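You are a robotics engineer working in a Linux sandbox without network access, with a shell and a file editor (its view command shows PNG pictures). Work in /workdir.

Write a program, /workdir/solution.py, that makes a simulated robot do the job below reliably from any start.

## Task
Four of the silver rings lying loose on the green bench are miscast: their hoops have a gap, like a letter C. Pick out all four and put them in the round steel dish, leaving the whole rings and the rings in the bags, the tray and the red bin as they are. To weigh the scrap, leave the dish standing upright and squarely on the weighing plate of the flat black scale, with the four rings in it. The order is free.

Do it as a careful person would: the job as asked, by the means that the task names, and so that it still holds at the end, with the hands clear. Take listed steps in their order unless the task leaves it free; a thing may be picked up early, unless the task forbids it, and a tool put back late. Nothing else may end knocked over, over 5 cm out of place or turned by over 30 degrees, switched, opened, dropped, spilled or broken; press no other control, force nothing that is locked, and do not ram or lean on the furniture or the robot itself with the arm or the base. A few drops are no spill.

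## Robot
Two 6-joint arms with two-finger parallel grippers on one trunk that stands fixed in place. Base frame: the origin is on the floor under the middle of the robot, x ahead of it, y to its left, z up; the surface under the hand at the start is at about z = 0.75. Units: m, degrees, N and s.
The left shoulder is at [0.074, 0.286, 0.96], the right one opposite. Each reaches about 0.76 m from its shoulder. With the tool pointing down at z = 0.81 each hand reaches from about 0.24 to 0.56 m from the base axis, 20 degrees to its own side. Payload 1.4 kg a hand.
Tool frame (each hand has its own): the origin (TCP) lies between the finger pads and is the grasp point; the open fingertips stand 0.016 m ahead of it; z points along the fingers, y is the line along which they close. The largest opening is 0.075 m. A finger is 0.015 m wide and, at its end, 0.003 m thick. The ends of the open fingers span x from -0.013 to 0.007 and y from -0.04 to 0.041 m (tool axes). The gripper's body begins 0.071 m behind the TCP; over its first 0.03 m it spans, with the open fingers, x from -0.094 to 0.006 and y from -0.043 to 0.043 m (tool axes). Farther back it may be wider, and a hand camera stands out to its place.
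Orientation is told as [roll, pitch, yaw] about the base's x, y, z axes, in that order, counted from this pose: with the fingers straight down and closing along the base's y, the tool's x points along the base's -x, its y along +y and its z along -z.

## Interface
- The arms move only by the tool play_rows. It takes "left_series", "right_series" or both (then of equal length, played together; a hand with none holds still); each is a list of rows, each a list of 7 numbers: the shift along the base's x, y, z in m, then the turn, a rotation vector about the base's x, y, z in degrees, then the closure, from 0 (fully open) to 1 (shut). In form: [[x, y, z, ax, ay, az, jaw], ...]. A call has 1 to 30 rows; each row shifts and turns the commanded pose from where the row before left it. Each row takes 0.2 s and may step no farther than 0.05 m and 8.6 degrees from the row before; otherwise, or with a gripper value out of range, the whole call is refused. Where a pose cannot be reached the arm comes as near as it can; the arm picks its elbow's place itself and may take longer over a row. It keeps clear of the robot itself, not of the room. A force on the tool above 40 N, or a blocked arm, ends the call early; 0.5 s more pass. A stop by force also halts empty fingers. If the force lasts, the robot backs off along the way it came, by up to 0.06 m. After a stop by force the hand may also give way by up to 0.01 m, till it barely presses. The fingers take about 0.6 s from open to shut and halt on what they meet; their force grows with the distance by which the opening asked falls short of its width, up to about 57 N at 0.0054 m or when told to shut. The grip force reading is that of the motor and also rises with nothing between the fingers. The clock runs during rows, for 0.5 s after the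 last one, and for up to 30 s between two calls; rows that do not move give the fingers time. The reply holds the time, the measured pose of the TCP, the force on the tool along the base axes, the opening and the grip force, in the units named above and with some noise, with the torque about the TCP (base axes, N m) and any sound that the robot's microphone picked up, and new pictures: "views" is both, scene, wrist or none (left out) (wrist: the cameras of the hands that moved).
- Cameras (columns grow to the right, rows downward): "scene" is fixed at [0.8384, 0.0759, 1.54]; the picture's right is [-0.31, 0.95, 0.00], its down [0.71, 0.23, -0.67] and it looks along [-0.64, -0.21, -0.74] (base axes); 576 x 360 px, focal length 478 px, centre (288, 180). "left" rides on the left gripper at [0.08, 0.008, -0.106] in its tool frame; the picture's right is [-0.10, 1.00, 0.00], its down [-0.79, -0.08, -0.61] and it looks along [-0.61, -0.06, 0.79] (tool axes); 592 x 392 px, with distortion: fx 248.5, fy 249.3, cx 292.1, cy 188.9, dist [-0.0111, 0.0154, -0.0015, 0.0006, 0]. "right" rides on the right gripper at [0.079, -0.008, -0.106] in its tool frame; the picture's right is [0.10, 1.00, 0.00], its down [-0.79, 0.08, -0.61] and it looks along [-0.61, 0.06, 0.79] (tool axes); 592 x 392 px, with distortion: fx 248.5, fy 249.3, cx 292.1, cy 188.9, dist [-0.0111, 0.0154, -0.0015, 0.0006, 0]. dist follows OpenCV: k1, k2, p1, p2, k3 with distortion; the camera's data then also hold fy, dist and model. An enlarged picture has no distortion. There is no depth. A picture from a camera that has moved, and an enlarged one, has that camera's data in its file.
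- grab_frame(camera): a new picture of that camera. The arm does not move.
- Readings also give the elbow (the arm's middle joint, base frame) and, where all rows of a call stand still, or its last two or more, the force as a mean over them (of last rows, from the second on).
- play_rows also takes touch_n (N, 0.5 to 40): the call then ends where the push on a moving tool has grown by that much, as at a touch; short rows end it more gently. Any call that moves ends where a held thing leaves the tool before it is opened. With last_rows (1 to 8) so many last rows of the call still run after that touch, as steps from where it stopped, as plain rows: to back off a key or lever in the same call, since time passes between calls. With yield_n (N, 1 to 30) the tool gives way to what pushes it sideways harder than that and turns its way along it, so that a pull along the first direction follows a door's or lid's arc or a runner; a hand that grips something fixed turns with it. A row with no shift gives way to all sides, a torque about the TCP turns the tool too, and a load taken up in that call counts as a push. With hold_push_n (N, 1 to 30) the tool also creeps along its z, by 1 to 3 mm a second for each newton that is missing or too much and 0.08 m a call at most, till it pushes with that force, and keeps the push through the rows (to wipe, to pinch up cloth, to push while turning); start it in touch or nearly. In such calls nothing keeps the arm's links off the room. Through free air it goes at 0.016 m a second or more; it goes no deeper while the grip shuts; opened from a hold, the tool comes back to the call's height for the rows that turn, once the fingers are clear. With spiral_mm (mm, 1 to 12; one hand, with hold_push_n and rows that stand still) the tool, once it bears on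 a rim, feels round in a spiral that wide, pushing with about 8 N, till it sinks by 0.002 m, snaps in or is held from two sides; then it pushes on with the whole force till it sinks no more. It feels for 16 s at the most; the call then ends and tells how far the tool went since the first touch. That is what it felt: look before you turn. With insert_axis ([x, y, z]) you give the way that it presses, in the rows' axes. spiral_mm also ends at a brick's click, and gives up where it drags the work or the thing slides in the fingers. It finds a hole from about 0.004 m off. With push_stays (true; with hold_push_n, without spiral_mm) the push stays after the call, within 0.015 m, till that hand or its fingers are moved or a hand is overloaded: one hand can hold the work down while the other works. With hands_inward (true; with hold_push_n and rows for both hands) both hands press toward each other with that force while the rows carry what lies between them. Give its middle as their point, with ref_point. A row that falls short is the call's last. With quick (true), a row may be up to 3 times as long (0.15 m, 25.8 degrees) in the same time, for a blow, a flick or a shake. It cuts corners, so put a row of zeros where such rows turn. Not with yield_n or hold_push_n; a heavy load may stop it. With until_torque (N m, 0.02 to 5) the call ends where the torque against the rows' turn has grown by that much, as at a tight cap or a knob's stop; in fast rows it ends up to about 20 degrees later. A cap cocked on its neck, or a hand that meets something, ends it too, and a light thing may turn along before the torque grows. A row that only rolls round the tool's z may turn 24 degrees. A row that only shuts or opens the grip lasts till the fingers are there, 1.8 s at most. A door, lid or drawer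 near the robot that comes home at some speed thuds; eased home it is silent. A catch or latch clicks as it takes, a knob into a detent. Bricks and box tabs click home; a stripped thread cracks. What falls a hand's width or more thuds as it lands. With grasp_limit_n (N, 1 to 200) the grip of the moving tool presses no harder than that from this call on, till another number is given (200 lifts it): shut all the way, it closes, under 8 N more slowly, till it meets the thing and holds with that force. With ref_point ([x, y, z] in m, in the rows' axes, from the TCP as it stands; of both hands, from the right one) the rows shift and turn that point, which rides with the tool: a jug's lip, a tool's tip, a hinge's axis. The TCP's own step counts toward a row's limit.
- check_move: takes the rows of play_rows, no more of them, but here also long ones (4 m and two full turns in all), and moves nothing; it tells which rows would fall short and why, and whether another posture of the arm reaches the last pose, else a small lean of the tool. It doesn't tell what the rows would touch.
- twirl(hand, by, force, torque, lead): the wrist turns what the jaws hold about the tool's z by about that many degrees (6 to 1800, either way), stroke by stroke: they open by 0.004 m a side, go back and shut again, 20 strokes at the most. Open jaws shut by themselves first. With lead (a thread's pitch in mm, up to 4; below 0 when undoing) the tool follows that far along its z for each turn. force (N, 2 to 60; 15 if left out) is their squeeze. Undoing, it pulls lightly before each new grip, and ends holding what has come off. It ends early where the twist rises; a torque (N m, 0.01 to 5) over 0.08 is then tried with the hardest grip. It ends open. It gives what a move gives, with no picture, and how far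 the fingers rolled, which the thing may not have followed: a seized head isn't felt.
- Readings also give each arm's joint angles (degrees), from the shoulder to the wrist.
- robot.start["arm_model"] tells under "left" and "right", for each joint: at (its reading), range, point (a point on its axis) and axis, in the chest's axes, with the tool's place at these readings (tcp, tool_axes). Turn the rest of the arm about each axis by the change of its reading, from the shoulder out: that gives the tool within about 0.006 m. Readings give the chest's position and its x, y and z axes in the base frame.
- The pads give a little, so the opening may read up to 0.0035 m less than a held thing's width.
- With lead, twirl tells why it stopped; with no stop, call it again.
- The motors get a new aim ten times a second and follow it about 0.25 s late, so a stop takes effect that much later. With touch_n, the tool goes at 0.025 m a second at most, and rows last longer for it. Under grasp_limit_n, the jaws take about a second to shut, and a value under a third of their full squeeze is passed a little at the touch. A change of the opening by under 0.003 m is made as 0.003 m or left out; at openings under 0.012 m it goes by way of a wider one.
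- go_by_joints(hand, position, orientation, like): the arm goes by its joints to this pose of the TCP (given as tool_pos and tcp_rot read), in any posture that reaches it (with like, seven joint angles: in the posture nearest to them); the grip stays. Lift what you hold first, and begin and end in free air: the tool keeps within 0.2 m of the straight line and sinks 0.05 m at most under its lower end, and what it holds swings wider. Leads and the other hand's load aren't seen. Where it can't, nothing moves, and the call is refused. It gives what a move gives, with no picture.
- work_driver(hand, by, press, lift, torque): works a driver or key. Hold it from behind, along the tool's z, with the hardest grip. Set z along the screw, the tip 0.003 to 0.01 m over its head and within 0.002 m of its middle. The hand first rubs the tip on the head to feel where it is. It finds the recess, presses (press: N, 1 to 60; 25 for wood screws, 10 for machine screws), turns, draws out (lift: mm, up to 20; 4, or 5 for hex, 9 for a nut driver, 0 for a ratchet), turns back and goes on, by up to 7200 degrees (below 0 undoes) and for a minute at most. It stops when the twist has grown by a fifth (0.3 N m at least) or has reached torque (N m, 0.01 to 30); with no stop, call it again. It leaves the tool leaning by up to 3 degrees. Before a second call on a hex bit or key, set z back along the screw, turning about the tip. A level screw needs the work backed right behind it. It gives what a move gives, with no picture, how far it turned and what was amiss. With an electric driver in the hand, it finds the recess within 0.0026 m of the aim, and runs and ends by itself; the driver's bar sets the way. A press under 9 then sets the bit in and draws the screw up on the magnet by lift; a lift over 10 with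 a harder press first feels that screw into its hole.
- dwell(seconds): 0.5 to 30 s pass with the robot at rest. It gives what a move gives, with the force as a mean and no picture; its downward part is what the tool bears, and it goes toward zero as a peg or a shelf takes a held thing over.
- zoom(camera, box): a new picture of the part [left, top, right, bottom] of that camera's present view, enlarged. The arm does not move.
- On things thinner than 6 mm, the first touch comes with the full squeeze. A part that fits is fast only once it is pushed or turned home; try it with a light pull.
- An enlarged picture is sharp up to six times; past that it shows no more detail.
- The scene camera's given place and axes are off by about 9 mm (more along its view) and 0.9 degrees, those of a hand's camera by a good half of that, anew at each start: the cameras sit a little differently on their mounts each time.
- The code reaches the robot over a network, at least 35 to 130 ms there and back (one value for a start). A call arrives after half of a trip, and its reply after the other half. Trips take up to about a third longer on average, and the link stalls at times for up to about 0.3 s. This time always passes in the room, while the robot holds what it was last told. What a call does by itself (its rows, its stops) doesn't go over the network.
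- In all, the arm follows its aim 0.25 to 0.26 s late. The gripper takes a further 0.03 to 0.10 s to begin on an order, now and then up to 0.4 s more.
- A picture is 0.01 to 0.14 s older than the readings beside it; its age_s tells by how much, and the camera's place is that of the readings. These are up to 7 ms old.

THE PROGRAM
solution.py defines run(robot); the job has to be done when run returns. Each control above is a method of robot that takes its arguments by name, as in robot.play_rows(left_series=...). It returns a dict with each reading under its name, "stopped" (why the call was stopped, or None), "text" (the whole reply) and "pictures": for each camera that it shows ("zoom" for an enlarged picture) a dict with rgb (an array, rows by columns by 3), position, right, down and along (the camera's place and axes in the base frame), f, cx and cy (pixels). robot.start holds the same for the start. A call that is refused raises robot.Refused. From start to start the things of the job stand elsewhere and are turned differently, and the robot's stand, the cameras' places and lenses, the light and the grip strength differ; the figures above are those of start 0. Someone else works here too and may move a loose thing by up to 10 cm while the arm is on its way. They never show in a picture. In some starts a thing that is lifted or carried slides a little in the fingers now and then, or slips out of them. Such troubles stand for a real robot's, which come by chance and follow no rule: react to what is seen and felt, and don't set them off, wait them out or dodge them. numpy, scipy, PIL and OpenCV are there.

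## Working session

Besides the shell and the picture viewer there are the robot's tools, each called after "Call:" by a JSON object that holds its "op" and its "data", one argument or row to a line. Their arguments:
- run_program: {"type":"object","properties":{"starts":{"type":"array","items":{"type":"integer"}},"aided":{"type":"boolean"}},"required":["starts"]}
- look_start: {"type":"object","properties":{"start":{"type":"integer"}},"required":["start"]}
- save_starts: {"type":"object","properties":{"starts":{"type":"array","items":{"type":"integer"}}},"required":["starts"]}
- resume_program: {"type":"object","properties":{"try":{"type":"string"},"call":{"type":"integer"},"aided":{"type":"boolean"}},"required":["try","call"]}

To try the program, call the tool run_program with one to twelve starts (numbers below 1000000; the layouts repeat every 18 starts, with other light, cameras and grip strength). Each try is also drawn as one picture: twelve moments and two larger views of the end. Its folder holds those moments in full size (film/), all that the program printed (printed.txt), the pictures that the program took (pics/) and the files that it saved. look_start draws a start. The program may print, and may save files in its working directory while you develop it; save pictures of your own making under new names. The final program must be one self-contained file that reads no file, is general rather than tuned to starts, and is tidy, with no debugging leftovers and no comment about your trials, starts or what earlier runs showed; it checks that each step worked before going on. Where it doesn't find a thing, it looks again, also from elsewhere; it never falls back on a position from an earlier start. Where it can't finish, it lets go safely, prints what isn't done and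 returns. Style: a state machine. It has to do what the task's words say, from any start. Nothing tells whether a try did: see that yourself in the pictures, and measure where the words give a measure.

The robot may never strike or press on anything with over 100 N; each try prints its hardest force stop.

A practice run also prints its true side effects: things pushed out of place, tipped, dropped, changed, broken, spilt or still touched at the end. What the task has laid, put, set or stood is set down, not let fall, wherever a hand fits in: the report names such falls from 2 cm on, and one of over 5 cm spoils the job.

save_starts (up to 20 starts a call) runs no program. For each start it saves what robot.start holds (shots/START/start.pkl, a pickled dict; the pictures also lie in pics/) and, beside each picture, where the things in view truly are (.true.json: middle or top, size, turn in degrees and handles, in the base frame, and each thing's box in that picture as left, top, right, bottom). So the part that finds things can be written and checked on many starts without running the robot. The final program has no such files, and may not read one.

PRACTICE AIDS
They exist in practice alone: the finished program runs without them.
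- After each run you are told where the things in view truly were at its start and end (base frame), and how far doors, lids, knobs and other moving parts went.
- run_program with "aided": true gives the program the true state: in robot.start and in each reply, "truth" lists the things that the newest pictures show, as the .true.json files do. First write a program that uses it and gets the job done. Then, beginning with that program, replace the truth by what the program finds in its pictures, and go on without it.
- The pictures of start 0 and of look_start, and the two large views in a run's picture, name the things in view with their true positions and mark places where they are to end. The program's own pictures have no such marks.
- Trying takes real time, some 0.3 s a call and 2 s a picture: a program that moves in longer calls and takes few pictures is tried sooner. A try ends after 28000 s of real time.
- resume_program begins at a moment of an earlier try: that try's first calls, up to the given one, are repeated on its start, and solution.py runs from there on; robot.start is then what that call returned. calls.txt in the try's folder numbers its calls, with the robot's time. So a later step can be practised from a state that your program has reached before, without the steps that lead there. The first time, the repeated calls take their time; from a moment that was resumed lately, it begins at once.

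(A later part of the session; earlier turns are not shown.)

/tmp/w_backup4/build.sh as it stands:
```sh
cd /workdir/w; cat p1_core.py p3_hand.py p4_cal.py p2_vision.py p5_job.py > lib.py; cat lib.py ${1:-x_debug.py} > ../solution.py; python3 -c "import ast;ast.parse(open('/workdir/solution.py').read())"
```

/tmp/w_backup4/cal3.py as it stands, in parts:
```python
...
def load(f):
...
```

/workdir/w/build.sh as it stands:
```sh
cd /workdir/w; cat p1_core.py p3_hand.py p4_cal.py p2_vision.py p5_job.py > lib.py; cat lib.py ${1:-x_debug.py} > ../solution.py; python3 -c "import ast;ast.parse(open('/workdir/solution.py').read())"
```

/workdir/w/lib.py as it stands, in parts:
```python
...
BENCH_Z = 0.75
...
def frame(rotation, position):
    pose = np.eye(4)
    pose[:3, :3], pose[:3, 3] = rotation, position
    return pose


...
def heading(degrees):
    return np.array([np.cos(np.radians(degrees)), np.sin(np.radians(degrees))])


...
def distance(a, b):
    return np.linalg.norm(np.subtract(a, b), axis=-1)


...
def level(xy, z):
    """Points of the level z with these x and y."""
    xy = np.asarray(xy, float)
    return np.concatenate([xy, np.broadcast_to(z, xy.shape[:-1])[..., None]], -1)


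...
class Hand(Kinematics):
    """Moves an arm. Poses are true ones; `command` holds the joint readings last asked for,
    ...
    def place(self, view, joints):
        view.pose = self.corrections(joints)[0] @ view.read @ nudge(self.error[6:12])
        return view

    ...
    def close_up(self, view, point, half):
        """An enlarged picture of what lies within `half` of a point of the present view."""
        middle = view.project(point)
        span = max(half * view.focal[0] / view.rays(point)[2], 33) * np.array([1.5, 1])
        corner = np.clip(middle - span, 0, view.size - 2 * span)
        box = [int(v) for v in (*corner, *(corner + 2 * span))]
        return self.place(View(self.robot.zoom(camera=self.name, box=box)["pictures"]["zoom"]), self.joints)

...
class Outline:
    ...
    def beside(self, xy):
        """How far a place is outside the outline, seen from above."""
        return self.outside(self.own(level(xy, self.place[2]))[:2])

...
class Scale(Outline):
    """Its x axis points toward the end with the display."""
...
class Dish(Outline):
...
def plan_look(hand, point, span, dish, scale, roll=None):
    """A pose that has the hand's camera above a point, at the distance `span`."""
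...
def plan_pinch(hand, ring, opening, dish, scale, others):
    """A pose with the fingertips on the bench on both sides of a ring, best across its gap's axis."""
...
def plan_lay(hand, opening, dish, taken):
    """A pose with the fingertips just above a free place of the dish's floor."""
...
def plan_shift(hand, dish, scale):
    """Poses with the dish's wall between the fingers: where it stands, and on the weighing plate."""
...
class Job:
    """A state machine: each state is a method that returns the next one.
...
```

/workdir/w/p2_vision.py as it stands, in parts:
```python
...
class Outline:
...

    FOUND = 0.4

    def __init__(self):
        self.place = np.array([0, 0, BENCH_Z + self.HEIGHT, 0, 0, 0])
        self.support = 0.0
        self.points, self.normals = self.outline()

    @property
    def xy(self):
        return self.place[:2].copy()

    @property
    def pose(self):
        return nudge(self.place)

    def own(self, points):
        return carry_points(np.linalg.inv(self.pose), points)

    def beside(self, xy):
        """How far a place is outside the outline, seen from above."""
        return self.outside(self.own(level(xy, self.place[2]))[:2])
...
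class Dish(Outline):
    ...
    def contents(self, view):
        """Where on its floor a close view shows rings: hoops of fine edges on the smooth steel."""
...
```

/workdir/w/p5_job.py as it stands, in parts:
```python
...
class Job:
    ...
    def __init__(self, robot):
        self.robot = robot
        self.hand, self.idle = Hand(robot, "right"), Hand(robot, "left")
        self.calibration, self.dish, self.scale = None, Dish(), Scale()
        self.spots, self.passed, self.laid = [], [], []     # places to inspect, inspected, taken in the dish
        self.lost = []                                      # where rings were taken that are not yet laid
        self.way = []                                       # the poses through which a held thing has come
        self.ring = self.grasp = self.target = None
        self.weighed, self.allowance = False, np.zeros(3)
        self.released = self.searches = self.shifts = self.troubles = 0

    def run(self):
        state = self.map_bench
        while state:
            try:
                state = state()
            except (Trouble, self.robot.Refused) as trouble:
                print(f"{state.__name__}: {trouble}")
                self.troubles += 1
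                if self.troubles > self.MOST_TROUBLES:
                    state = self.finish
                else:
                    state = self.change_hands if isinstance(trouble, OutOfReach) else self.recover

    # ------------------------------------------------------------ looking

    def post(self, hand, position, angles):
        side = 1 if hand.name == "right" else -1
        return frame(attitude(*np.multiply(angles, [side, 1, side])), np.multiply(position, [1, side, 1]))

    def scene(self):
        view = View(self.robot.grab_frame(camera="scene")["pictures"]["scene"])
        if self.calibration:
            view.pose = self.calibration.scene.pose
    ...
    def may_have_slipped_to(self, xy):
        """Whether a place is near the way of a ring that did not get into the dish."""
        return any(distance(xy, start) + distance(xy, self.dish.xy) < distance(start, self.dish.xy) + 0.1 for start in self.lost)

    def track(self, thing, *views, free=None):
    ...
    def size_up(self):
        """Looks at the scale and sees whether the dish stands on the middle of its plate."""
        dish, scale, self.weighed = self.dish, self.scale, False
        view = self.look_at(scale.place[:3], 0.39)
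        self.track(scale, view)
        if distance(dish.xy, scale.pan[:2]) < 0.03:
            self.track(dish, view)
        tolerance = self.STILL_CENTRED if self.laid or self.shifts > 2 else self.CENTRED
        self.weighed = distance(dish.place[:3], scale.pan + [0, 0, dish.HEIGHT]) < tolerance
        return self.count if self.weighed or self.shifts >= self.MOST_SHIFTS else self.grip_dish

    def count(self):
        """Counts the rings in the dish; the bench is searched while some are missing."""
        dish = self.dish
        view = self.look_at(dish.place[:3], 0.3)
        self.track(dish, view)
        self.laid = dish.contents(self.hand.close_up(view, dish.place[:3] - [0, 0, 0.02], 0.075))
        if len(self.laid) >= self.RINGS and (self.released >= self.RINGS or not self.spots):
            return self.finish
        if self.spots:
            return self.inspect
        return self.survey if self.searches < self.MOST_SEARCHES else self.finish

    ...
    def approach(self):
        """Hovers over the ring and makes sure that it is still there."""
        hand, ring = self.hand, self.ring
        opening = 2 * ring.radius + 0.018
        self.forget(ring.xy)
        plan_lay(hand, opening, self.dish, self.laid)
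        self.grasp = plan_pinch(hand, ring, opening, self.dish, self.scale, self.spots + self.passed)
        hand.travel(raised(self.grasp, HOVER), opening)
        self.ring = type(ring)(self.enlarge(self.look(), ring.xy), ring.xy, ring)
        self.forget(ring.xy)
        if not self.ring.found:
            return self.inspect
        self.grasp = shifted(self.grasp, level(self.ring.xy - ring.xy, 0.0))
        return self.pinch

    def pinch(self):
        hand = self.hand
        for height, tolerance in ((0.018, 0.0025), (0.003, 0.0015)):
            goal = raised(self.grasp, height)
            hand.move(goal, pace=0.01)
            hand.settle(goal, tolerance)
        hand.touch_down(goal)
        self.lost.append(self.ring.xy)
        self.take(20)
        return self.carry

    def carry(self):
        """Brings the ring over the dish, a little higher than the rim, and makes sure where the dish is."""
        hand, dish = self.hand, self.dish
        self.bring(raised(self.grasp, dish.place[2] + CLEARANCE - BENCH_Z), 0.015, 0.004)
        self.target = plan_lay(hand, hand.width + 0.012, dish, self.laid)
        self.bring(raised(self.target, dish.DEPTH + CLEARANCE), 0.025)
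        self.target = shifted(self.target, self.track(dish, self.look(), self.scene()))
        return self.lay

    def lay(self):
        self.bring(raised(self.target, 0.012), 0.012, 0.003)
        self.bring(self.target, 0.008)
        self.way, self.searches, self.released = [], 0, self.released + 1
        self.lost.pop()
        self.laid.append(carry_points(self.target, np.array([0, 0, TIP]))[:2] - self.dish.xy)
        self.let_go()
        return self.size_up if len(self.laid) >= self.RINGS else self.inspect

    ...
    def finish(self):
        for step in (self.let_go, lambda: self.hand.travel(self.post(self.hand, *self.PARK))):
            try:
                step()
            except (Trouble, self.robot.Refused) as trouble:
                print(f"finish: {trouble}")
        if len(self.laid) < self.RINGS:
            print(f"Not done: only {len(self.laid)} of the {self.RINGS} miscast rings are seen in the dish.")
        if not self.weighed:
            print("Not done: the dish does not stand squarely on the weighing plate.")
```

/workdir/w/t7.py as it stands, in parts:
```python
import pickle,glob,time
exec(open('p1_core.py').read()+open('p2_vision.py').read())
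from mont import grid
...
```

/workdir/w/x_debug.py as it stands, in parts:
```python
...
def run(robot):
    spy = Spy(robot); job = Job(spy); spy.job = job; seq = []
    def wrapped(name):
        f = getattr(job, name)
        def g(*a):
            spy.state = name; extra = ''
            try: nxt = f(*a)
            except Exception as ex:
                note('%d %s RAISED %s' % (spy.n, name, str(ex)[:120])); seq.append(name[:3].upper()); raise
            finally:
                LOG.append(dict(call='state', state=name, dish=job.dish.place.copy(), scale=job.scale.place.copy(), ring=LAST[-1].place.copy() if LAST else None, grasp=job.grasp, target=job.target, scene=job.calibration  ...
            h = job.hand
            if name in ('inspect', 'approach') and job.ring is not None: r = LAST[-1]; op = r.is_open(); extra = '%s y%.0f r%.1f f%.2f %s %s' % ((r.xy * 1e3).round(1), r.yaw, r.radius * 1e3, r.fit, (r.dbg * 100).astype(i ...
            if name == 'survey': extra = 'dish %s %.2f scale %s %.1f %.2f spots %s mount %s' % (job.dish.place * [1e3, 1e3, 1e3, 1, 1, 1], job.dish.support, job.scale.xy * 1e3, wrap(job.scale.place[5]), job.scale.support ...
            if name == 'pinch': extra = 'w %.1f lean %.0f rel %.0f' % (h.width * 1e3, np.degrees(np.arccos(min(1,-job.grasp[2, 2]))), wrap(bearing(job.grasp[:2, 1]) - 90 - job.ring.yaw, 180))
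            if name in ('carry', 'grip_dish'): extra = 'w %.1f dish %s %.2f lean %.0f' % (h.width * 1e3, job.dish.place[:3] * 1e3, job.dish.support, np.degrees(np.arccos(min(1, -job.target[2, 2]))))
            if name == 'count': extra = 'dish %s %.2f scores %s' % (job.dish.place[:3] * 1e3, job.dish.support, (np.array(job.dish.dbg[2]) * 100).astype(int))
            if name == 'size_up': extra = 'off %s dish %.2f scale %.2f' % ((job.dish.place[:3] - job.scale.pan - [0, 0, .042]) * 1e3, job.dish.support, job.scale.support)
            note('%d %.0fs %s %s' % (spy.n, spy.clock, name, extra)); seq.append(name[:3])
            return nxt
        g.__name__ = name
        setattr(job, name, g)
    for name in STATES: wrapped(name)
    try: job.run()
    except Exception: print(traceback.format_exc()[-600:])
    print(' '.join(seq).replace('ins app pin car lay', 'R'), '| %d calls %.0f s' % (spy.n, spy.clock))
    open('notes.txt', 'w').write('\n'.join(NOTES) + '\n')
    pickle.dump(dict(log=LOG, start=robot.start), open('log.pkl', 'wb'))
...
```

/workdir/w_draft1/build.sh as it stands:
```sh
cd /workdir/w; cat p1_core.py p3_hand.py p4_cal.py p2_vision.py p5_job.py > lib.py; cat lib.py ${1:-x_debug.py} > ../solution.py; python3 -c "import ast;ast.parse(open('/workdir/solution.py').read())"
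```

```bash
cd /workdir/runs; grep -l "change_hands" */notes.txt; cd ../w; grep "miscast\|dish\|pan'" truths.txt | python3 -c "
import sys,re,numpy as np
R=[];D=[];P=[];cur=None
for l in sys.stdin:
    m=re.match(r\"\s+\('(.*?)', \((.*?)\)\)\",l);p=np.array(eval(m[2]))[:2]
    if 'pan' in m[1]: cur=p;P.append(p)
    elif 'dish' in m[1]: D.append(np.r_[p,p-cur])
    else: R.append(np.r_[p,p-cur])
R=np.array(R);D=np.array(D)
print(R.min(0),R.max(0));print(D.min(0),D.max(0))
print(np.round(R[np.argsort(R[:,2])][:,2:],3).tolist())
"; grep "^---" truths.txt | cut -c1-100
```

```text
008_start23/notes.txt
009_start41/notes.txt
010_start101/notes.txt
[ 0.176 -0.219 -0.286 -0.349] [ 0.45   0.139 -0.04   0.059]
[ 0.458 -0.232  0.016 -0.335] [ 0.592 -0.014  0.091 -0.187]
[[-0.286, -0.016], [-0.282, -0.057], [-0.277, -0.106], [-0.254, -0.129], [-0.227, -0.24], [-0.224, -0.192], [-0.223, -0.177], [-0.22, -0.204], [-0.218, -0.196], [-0.218, 0.013], [-0.216, -0.105], [-0.214, -0.124], [-0.213, -0.1], [-0.211, -0.098], [-0.211, -0.23], [-0.207, 0.059], [-0.199, -0.006], [-0.196, -0.174], [-0.191, -0.16], [-0.188, -0.182], [-0.187, -0.208], [-0.182, -0.177], [-0.178, -0.19], [-0.175, -0.237], [-0.174, -0.108], [-0.164, -0.085], [-0.161, -0.123], [-0.158, -0.218], [-0.158, -0.297], [-0.157, -0.039], [-0.156, -0.274], [-0.156, -0.159], [-0.155, -0.285], [-0.154, -0.171], [-0.146, -0.107], [-0.144, -0.036], [-0.143, -0.219], [-0.141, -0.31], [-0.139, -0.027], [-0.139, -0.205], [-0.137, -0.084], [-0.136, -0.187], [-0.135, -0.157], [-0.135, -0.103], [-0.126, -0.236], [-0.126, -0.022], [-0.124, -0.232], [-0.123, -0.25], [-0.118, -0.282], [-0.111, -0.113], [-0.106, -0.295], [-0.106, -0.238], [-0.105, -0.184], [-0.103, -0.184], [-0.101, -0.184], [-0.097, -0.306], [-0.096, -0.294], [-0.095, -0.155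], [-0.091, -0.117], [-0.084, -0.142], [-0.083, -0.129], [-0.079, -0.213], [-0.079, -0.145], [-0.073, -0.196], [-0.072, -0.168], [-0.072, -0.114], [-0.066, -0.305], [-0.064, -0.239], [-0.062, -0.238], [-0.053, -0.205], [-0.052, -0.219], [-0.04, -0.349]]
--- 0 [0.2692, 0.0419, 1.0068] [0.3187, -0.2313, 1.0091] [-0.0001, 0.0001, 0.9598] [0.8384 0.0759 1.
--- 1 [0.301, 0.1374, 0.9831] [0.3066, -0.1282, 0.9833] [-0.0, 0.0001, 0.9601] [1.0326 0.1094 1.3971
--- 2 [0.2677, 0.0567, 0.9837] [0.3366, -0.2052, 0.9836] [0.0001, 0.0001, 0.96] [ 0.8114 -0.0203  1.
--- 3 [0.3163, 0.1023, 0.9843] [0.2865, -0.1699, 0.9832] [-0.0001, -0.0, 0.96] [0.8256 0.3179 1.4784
--- 4 [0.2701, 0.045, 0.9841] [0.2968, -0.1541, 1.0298] [0.0, -0.0001, 0.9599] [0.743  0.4916 1.3489
--- 5 [0.3043, 0.1347, 1.0123] [0.2563, -0.47, 0.9818] [-0.0, 0.0001, 0.96] [ 0.3706 -0.6376  1.6265
--- 6 [0.2669, 0.0539, 0.9843] [0.2968, -0.1495, 0.9831] [0.0, -0.0, 0.9599] [0.9482 0.1599 1.3813] 
--- 7 [0.2937, 0.16, 0.9836] [0.2674, -0.4532, 1.0011] [-0.0, -0.0001, 0.9601] [ 1.2634 -0.0124  1.6
--- 8 [0.3125, 0.115, 0.9841] [0.2967, -0.1515, 0.9835] [0.0, -0.0001, 0.9599] [1.3063 0.0326 1.5859
--- 9 [0.3031, 0.137, 1.008] [0.2998, -0.1434, 0.9837] [-0.0, -0.0001, 0.9599] [ 1.0168 -0.0453  1.4
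--- 10 [0.3036, 0.1423, 0.9836] [0.2886, -0.1657, 1.0063] [0.0001, -0.0, 0.9601] [ 0.8117 -0.1648  1
--- 11 [0.2555, 0.0938, 1.0314] [0.3004, -0.1441, 0.9833] [-0.0, 0.0, 0.96] [0.3367 0.6394 1.428 ] [
--- 12 [0.2721, 0.0329, 0.9844] [0.291, -0.2658, 0.9829] [-0.0001, -0.0001, 0.9598] [ 0.8574 -0.1581
--- 13 [0.2622, 0.0796, 0.9833] [0.3048, -0.1433, 0.9867] [-0.0001, 0.0, 0.9598] [0.6893 0.6011 1.34
--- 14 [0.3029, 0.1369, 0.9835] [0.3079, -0.1242, 0.9831] [0.0, -0.0001, 0.9602] [ 0.8613 -0.4649  1
--- 15 [0.3125, 0.1166, 0.9837] [0.3203, -0.2299, 1.0245] [-0.0001, -0.0002, 0.9602] [ 0.9939 -0.239
--- 16 [0.2957, 0.1514, 1.0051] [0.2626, -0.0778, 0.9834] [-0.0, 0.0001, 0.96] [0.842  0.1003 1.5858
--- 17 [0.2628, 0.0693, 0.9837] [0.3164, -0.2354, 0.9837] [-0.0, -0.0001, 0.9602] [ 1.0287 -0.0335  
```

```bash
cd /workdir/w; nproc; sh build.sh; cat > t47.py <<'E'
import pickle,sys
from lib import *
from multiprocessing import Pool
np.set_printoptions(precision=3,suppress=True,linewidth=200)
class Rb: pass
rb=Rb();rb.start=pickle.load(open('/workdir/shots/0/start.pkl','rb'))
H=[Hand(rb,'right'),Hand(rb,'left')]
def trial(seed):
    g=np.random.default_rng(seed)
    pan=np.array([g.choice([.412,.462,.512]),g.choice([.08,.13,.18])])
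    sc=Scale();sc.place[:2]=pan+[.018,0];sc.place[5]=0
    d=Dish();
    while True:
        d.place[:2]=pan+[g.uniform(.0,.10),g.uniform(-.35,-.18)]
        if seed%2: d.place[:2]+=heading(g.uniform(0,360))*g.uniform(.03,.1)
        if sc.beside(d.xy)>.08: break
    out=[]
    res=[]
    for h in H:
        try: plan_shift(h,d,sc);res.append(1);break
        except OutOfReach: res.append(0)
    out.append(('dish',res,d.xy,pan))
    d.place[:3]=sc.pan+[0,0,.042]
    class R: pass
    while True:
        xy=pan+[g.uniform(-.29,-.03),g.uniform(-.36,.07)]
        if seed%2: xy=xy+heading(g.uniform(0,360))*g.uniform(.03,.1)
        if sc.beside(xy)>.015 and xy[0]>max(pan[0]-.29,.175): break
    r=R();r.xy=xy;r.yaw=g.uniform(0,360);res=[]
    for h in H:
        step='look'
        try:
            plan_look(h,level(xy,BENCH_Z+.006),.22,d,sc);step='lay'
            plan_lay(h,.04,d,[]);step='pinch'
            plan_pinch(h,r,.04,d,sc,[pan+[-.072,-.379]]);res.append(1);break
        except OutOfReach: res.append(step)
    out.append(('ring',res,xy,pan,round(r.yaw),round(sc.beside(xy),3)))
    return out
if __name__=='__main__':
    with Pool(4) as p: R=p.map(trial,range(500))
    for s,o in enumerate(R):
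        for x in o:
            if x[1]!=[1]: print(s%2,*x)
E
time OMP_NUM_THREADS=1 python3 t47.py
```

```text
2
1 ring ['pinch', 1] [0.297 0.268] [0.412 0.18 ] 81 0.023
1 ring ['pinch', 1] [0.319 0.303] [0.412 0.18 ] 320 0.039
1 dish [0, 0] [ 0.676 -0.013] [0.512 0.18 ]
1 ring ['pinch', 1] [0.381 0.231] [0.512 0.18 ] 196 0.04
1 dish [0, 0] [0.698 0.012] [0.512 0.18 ]
1 ring ['pinch', 1] [0.359 0.238] [0.462 0.13 ] 147 0.024
0 ring ['pinch', 1] [0.295 0.237] [0.412 0.18 ] 209 0.025
real	5m5.032s
user	9m10.765s
sys	0m50.837s
```

```bash
cd /workdir/w; mkdir -p /tmp/w_backup6 && cp p*.py x_*.py /tmp/w_backup6/; python3 - <<'E'
import re
s=open('p5_job.py').read()
def rep(a,b):
    global s
    assert s.count(a)==1,(s.count(a),a)
    s=s.replace(a,b)
rep('''        self.spots, self.passed, self.laid = [], [], []     # places to inspect, inspected, taken in the dish
        self.lost = []                                      # where rings were taken that are not yet laid
        self.way = []                                       # the poses through which a held thing has come
        self.ring = self.grasp = self.target = None
        self.weighed, self.allowance = False, np.zeros(3)
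        self.released = self.searches = self.shifts = self.troubles = 0
''','''        self.spots, self.passed = [], []        # places on the bench: to be inspected, and inspected
        self.taken = []                         # where on the bench rings were taken
        self.laid, self.seen = [], []           # where in the dish rings were laid, and where they are seen
        self.way = []                           # the poses through which a held thing has come
        self.ring = self.grasp = self.target = None
        self.centred, self.allowance = False, np.zeros(3)
        self.searches = self.shifts = self.troubles = 0
''')
rep('''            except (Trouble, self.robot.Refused) as trouble:
                print(f"{state.__name__}: {trouble}")
                self.troubles += 1
''','''            except Exception as trouble:
                print(f"{state.__name__}: {trouble}")
                self.troubles += 1
''')
rep('''        """Whether a place is near the way of a ring that did not get into the dish."""
        return any(distance(xy, start) + distance(xy, self.dish.xy) < distance(start, self.dish.xy) + 0.1 for start in self.lost)
''','''        """Whether a ring that was taken is missing from the dish, and this place is near the way to it."""
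        detours = [distance(start, xy) + distance(xy, self.dish.xy) - distance(start, self.dish.xy) for start in self.taken]
        return len(self.taken) > len(self.seen) and min(detours) < 0.1
''')
rep("dish, scale, self.weighed = self.dish, self.scale, False","dish, scale, self.centred = self.dish, self.scale, False")
rep('''        tolerance = self.STILL_CENTRED if self.laid or self.shifts > 2 else self.CENTRED
        self.weighed = distance(dish.place[:3], scale.pan + [0, 0, dish.HEIGHT]) < tolerance
        return self.count if self.weighed or''','''        tolerance = self.STILL_CENTRED if self.taken or self.shifts > 2 else self.CENTRED
        self.centred = distance(dish.place[:3], scale.pan + [0, 0, dish.HEIGHT]) < tolerance
        return self.count if self.centred or''')
rep('''        self.laid = dish.contents(self.hand.close_up(view, dish.place[:3] - [0, 0, 0.02], 0.075))
        if len(self.laid) >= self.RINGS and (self.released >= self.RINGS or not self.spots):
''','''        self.seen = dish.contents(self.hand.close_up(view, dish.place[:3] - [0, 0, 0.02], 0.075))
        if self.gathered >= self.RINGS:
''')
rep('''    # ------------------------------------------------------------ looking
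''','''    @property
    def gathered(self):
        return min(len(self.taken), len(self.seen))

    # ------------------------------------------------------------ looking
''')
rep("plan_lay(hand, opening, self.dish, self.laid)","plan_lay(hand, opening, self.dish, self.laid + self.seen)")
rep("plan_lay(hand, hand.width + 0.012, dish, self.laid)","plan_lay(hand, hand.width + 0.012, dish, self.laid + self.seen)")
rep('''        self.lost.append(self.ring.xy)
''','''        self.taken.append(self.ring.xy)
''')
rep('''        self.way, self.searches, self.released = [], 0, self.released + 1
        self.lost.pop()
''','''        self.way, self.searches = [], 0
''')
rep("return self.size_up if len(self.laid) >= self.RINGS else self.inspect","return self.size_up if len(self.taken) >= self.RINGS else self.count")
rep('''            except (Trouble, self.robot.Refused) as trouble:
                print(f"finish: {trouble}")
        if len(self.laid) < self.RINGS:
            print(f"Not done: only {len(self.laid)} of''','''            except Exception as trouble:
                print(f"finish: {trouble}")
        if self.gathered < self.RINGS:
            print(f"Not done: only {self.gathered} of''')
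rep("if not self.weighed:","if not self.centred:")
open('p5_job.py','w').write(s)
s=open('p2_vision.py').read()
s=re.sub(r"\n +self\.dbg[^\n]*","",s)
open('p2_vision.py','w').write(s)
s=open('x_debug.py').read()
s=s.replace("(r.dbg * 100).astype(int), op)","'', op)").replace("(np.array(job.dish.dbg[2]) * 100).astype(int))","(np.array(job.seen) * 1e3).round().tolist())").replace("'ins app pin car lay', 'R'","'ins app pin car lay cou', 'R'")
open('x_debug.py','w').write(s)
E
grep -n "dbg\|weighed\|released\|\.lost" p*.py x_debug.py; diff /tmp/w_backup6/p2_vision.py p2_vision.py
```

```text
85d84
<         self.dbg = np.array([usual, least / usual, gap / usual, np.median(self.contrast(points)) / usual])
266d264
<         self.dbg = [edges.copy(), None, []]
269d266
<             self.dbg[2].append(score.max())
```

```bash
cd /workdir/w; cat > p0_head.py <<'E'
"""Puts the steel dish on the scale's weighing plate and the four miscast, C-shaped rings in the dish.

The robot first surveys the bench; the bench's mottled pattern, seen by the fixed camera and a hand
camera, corrects the cameras and the arm. It sets the empty dish on the plate and looks whether it is
centred. Then it inspects each lone ring from close by, lays those with a gap on the dish's floor and
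counts what lies there. After any trouble it sets down what it holds and surveys the bench anew.

Lengths are in metres and angles in degrees; poses are 4 x 4 matrices in the base frame.
"""

E
cat > p6_tail.py <<'E'


def run(robot):
    Job(robot).run()
E
cat > build.sh <<'E'
cd /workdir/w; cat p0_head.py p1_core.py p3_hand.py p4_cal.py p2_vision.py p5_job.py > lib.py; cat lib.py ${1:-x_debug.py} > ../solution.py; python3 -c "import ast;ast.parse(open('/workdir/solution.py').read())"
E
cat > /tmp/x_left.py <<'E'


_job_init = Job.__init__
def _left(s, robot):
    _job_init(s, robot); s.hand, s.idle = s.idle, s.hand
Job.__init__ = _left
E
cat x_debug.py /tmp/x_left.py > /tmp/tail_left.py; sh build.sh /tmp/tail_left.py; python3 -m pyflakes lib.py 2>&1 | head; awk 'length>125' lib.py | wc -l;  awk 'length>120' lib.py | wc -l
```

```text
python3.13: No module named pyflakes
3
9
```

Call:
{"op": "run_program", "data": {
  "starts": [211,212]
}}

```text
start 211: the program ran to its end; ended at 346 s after 160 calls; force stops 0; side effects: none; picture: runs/021_start211/film.png
truly, at the start (base frame, m): miscast open ring middle [0.359, -0.075, 0.754], turned 16.0 degrees; steel weighing dish middle [0.503, -0.063, 0.771], turned -179.0 degrees; miscast open ring middle [0.225, -0.078, 0.754], turned 63.0 degrees; miscast open ring middle [0.221, -0.03, 0.754], turned 45.0 degrees; miscast open ring middle [0.277, 0.027, 0.754], turned -45.0 degrees; bench scale pan top [0.412, 0.13, 0.768], turned 90.0 degrees; slim ring middle [0.34, -0.249, 0.752], turned 90.0 degrees; bench scale middle [0.43, 0.13, 0.759], turned 90.0 degrees; bench scale tare button middle [0.516, 0.185, 0.769], slid to -0.0 (shut 0.0, open 0.002); faceted band ring middle [0.514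, 0.261, 0.759], turned -20.0 degrees; faceted band ring middle [0.498, 0.309, 0.757], turned -83.0 degrees; faceted band ring middle [0.521, 0.297, 0.767], turned -58.0 degrees; faceted band ring middle [0.507, 0.302, 0.756], turned -31.0 degrees; faceted band ring middle [0.523, 0.291, 0.763], turned 12.0 degrees; faceted band ring middle [0.523, 0.305, 0.767], turned 132.0 degrees; faceted band ring middle [0.532, 0.28, 0.759], turned -42.0 degrees
truly, at the end (base frame, m): miscast open ring middle [0.439, 0.121, 0.786], turned 66.0 degrees; steel weighing dish middle [0.414, 0.134, 0.789], turned -167.0 degrees; miscast open ring middle [0.39, 0.145, 0.786], turned 46.0 degrees; miscast open ring middle [0.4, 0.108, 0.786], turned 64.0 degrees; miscast open ring middle [0.427, 0.155, 0.786], turned -55.0 degrees; bench scale pan top [0.412, 0.13, 0.768], turned 90.0 degrees; inspection lamp plug middle [0.187, 0.57, 0.812], turned 90.0 degrees; slim ring middle [0.34, -0.249, 0.752], turned 90.0 degrees; inspection lamp cord middle [0.3, 0.546, 0.754]; ring sizing stick middle [0.44, 0.53, 0.851], turned 90.0 degrees; faceted band ring middle [0.498, 0.309, 0.757], turned -83.0 degrees; faceted band ring middle [0.515, 0.381, 0.759], turned -39.0 degrees; slim ring middle [0.506, -0.411, 0.752], turned 112.0 degrees; small signet ring middle [0.518, -0.383, 0.755], turned -38.0 degrees; small signet ring middle [0.508, -0.453, 0.753], turned 109.0 degrees; upper lamp arm middle [0.351, 0.681, 1.137], turned to -0.0 degrees (shut -35.0, open 25.0)
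truly, parts that move: bench scale tare button slides from 0 (shut) to 2 (open) mm: -0 at the start, -0 to -0 on the way, -0 at the end; upper lamp arm turns from -35 (shut) to 25 (open) degrees: -0 at the start, -0 to -0 on the way, -0 at the end
map sur siz gri shi set siz gri shi set siz cou R R R ins ins app pin car lay siz cou fin | 160 calls 346 s

start 212: the program ran to its end; ended at 347 s after 162 calls; force stops 0; side effects: none; picture: runs/021_start212/film.png
truly, at the start (base frame, m): miscast open ring middle [0.401, 0.017, 0.754], turned 6.0 degrees; steel weighing dish middle [0.592, -0.081, 0.771], turned 3.0 degrees; miscast open ring middle [0.301, 0.032, 0.754], turned 57.0 degrees; miscast open ring middle [0.389, -0.12, 0.754], turned 179.0 degrees; miscast open ring middle [0.377, -0.027, 0.754], turned -13.0 degrees; bench scale pan top [0.512, 0.13, 0.768], turned 90.0 degrees; slim ring middle [0.44, -0.249, 0.752], turned 90.0 degrees; bench scale middle [0.53, 0.13, 0.759], turned 90.0 degrees; bench scale tare button middle [0.616, 0.185, 0.769], slid to -0.0 (shut 0.0, open 0.002); faceted band ring middle [0.614, 0.261, 0.759], turned -20.0 degrees; faceted band ring middle [0.598, 0.309, 0.757], turned -83.0 degrees; faceted band ring middle [0.607, 0.302, 0.756], turned -31.0 degrees; faceted band ring middle [0.621, 0.297, 0.767], turned -58.0 degrees; faceted band ring middle [0.623, 0.292, 0.763], turned 12.0 degrees; faceted band ring middle [0.623, 0.305, 0.767], turned 132.0 degrees; faceted band ring middle [0.632, 0.28, 0.759], turned -42.0 degrees
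truly, at the end (base frame, m): miscast open ring middle [0.496, 0.154, 0.786], turned 42.0 degrees; steel weighing dish middle [0.514, 0.129, 0.789], turned 20.0 degrees; miscast open ring middle [0.488, 0.132, 0.786], turned 69.0 degrees; miscast open ring middle [0.535, 0.153, 0.786], turned 171.0 degrees; miscast open ring middle [0.514, 0.104, 0.786], turned 78.0 degrees; bench scale pan top [0.512, 0.13, 0.768], turned 90.0 degrees; inspection lamp plug middle [0.287, 0.57, 0.812], turned 90.0 degrees; slim ring middle [0.44, -0.249, 0.752], turned 90.0 degrees; inspection lamp cord middle [0.4, 0.546, 0.754]; lower lamp arm middle [0.315, 0.754, 0.973], turned to -0.0 degrees (shut -25.0, open 15.0); ring sizing stick middle [0.54, 0.53, 0.851], turned 90.0 degrees; domed ring middle [0.288, -0.724, 0.758], turned 90.0 degrees; faceted band ring middle [0.598, 0.309, 0.757], turned -83.0 degrees; faceted band ring middle [0.601, 0.371, 0.753], turned 24.0 degrees; lamp swivel middle [0.34, 0.74, 0.797], turned to -0.0 degrees (shut -120.0, open 150.0); faceted band ring middle [0.608, 0.358, 0.761], turned 4.0 degrees
truly, parts that move: bench scale tare button slides from 0 (shut) to 2 (open) mm: -0 at the start, -0 to -0 on the way, -0 at the end; lower lamp arm turns from -25 (shut) to 15 (open) degrees: -0 at the start, -0 to -0 on the way, -0 at the end; lamp swivel turns from -120 (shut) to 150 (open) degrees: -0 at the start, -0 to -0 on the way, -0 at the end
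map sur siz gri shi set siz gri shi set siz cou R R R ins app pin car lay siz cou fin | 162 calls 347 s
```

```bash
cd /workdir/runs; for s in 211 212; do echo == $s; cut -c1-170 021_start$s/notes.txt | grep -v "inspect\|approach\|lay\|map_b" | head -30; done; cd ../w; python3 t46.py 2>&1 | grep "^021"; awk 'length>120 {print FILENAME": "FNR": "$0}' p[0-6]*.py
```

```text
== 211
18 44s survey dish [506.6 -72.3 792.    0.    0.    0. ] 1.00 scale [433.  120.9] -0.2 1.00 spots [[221, -38], [224, -87], [278, 19], [360, -84], [337, -257], [685, 153]]
20 55s size_up off [  90.8 -194.9  -18. ] dish 1.00 scale 0.72
29 70s grip_dish w 2.5 dish [505.5 -72.1 792. ] 0.62 lean 17
32 84s shift_dish 
36 95s set_down 
38 99s size_up off [-6.9 -3.6  0. ] dish 0.79 scale 0.56
44 113s grip_dish w 2.5 dish [412.2 120.2 810. ] 0.53 lean 17
46 119s shift_dish 
50 130s set_down 
52 134s size_up off [1.3 3.4 0. ] dish 0.80 scale 0.64
55 137s count dish [416.5 126.4 810. ] 0.68 scores []
67 166s pinch w 22.0 lean 9 rel -0
71 174s carry w 22.0 dish [416. 129. 810.] 0.87 lean 0
78 186s count dish [416.1 129.2 810. ] 0.57 scores [[-14.0, -27.0]]
90 210s pinch w 19.2 lean 9 rel -10
94 220s carry w 19.2 dish [414.7 129.  810. ] 0.88 lean 0
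101 232s count dish [414.9 129.  810. ] 0.56 scores [[-22.0, 12.0], [-13.0, -26.0]]
116 259s pinch w 17.3 lean 0 rel 0
120 268s carry w 17.3 dish [413.8 130.2 810. ] 0.92 lean 0
128 283s count dish [413.8 128.2 810. ] 0.69 scores [[-23.0, 12.0], [-14.0, -26.0], [13.0, 25.0]]
145 314s pinch w 19.0 lean 0 rel 0
149 322s carry w 19.0 dish [414.7 129.2 810. ] 0.80 lean 0
155 334s size_up off [1.5 3.4 0. ] dish 0.77 scale 0.66
158 337s count dish [414.2 126.9 810. ] 0.67 scores [[-24.0, 12.0], [26.0, -14.0], [-14.0, -25.0], [13.0, 25.0]]
160 346s finish 
== 212
18 43s survey dish [598.  -85.1 792.    0.    0.    0. ] 1.00 scale [534.4 125.7] 0.2 1.00 spots [[304, 27], [393, -126], [406, 12], [380, -32], [443, -253], [683, 70]] m
20 54s size_up off [  78.8 -210.5  -18. ] dish 1.00 scale 0.78
28 68s grip_dish w 4.3 dish [599.  -84.8 792. ] 0.71 lean 17
31 86s shift_dish 
35 96s set_down 
37 99s size_up off [-6.7 -2.9  0. ] dish 0.72 scale 0.64
44 112s grip_dish w 3.4 dish [514.4 124.3 810. ] 0.57 lean 17
46 117s shift_dish 
50 126s set_down 
52 129s size_up off [ 1.6 -1.2  0. ] dish 0.63 scale 0.64
55 133s count dish [519.2 127.  810. ] 0.81 scores []
67 162s pinch w 19.0 lean 0 rel 0
71 171s carry w 19.0 dish [519.2 129.3 810. ] 0.88 lean 0
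78 182s count dish [519.6 129.5 810. ] 0.64 scores [[-25.0, 3.0]]
92 208s pinch w 17.2 lean 0 rel -10
97 220s carry w 17.2 dish [518.8 129.  810. ] 0.84 lean 0
104 231s count dish [519.2 129.  810. ] 0.64 scores [[-25.0, 3.0], [-1.0, -25.0]]
120 261s pinch w 22.1 lean 17 rel -10
126 274s carry w 22.1 dish [519.1 128.9 810. ] 0.91 lean 10
135 292s count dish [518.9 127.  810. ] 0.80 scores [[-26.0, 2.0], [23.0, 27.0], [0.0, -26.0]]
148 315s pinch w 19.5 lean 0 rel 20
152 323s carry w 19.5 dish [519.7 129.2 810. ] 0.82 lean 0
158 336s size_up off [ 1.6 -1.2  0. ] dish 0.61 scale 0.66
161 339s count dish [518.8 126.6 810. ] 0.83 scores [[-18.0, 25.0], [-27.0, 2.0], [24.0, 27.0], [1.0, -26.0]]
162 347s finish 
021_start211 miss [-4.3 -6.3] pre-G [-0.1  0.1] closed-G [4.  0.6] z 2.1 end-T [6.3 6.6] z 1.2 side 1 w 2.5 xy [-6.9 -3.6]
021_start211 miss [-0.8  3.6] pre-G [ 0.1 -0.2] closed-G [2.8 0.2] z -0.3 end-T [1.1 0.4] z 1.2 side 1 w 2.5 xy [1.3 3.4]
021_start212 miss [-5.  -5.1] pre-G [ 0.1 -0.5] closed-G [3.7 0.6] z 2.2 end-T [4.7 5.7] z 2.7 side 1 w 4.3 xy [-6.7 -2.9]
021_start212 miss [ 2.  -0.6] pre-G [0.5 0.2] closed-G [3. 1.] z 2.8 end-T [2.  1.4] z 2.7 side 1 w 3.4 xy [ 1.6 -1.2]
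p2_vision.py: 40:         rough, self.ridge = (blur(view.metal * lit, s) - blur(view.metal * lit, 3.7 * s) for s in (7e-4 * pixels, 4e-4 * pixels))
p2_vision.py: 220:             lines = [[(side * (self.DISPLAY + across), y, 0) for y in np.linspace(-0.027, 0.027, 28)] for across in (-0.007, 0.007)]
p2_vision.py: 260:             floor &= np.linalg.norm((eye + (own - eye) * (z - eye[2]) / (own[0, 0, 2] - eye[2]))[..., :2], axis=-1) < radius
p2_vision.py: 266:             score = cv2.filter2D(edges, -1, hoop / hoop.sum() - 0.2 * middle / middle.sum(), borderType=cv2.BORDER_CONSTANT)
p5_job.py: 83:              + screening(hand, [raised(pose, HOVER) for pose in poses], level(ring.xy, BENCH_Z + Ring.MIDDLE), dish) / 4)
p5_job.py: 95:     costs = [(lean / 20) ** 2 * (1 + abs(twist) / 90) + 15 * max([1 - distance(place, other) / 0.038 for other in taken] + [0])
p5_job.py: 136:     SURVEY = (([0.27, -0.19, 0.93], (0, 14, 180)), ([0.26, 0.02, 0.91], (0, 20, 140)), ([0.27, -0.02, 0.88], (80, 0, 0)),
p5_job.py: 137:               ([0.36, -0.16, 0.87], (100, 15, 200)), ([0.39, 0.04, 0.95], (5, 17, 45)), ([0.41, -0.15, 0.95], (-20, 0, 0)))
p5_job.py: 212:         detours = [distance(start, xy) + distance(xy, self.dish.xy) - distance(start, self.dish.xy) for start in self.taken]
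```

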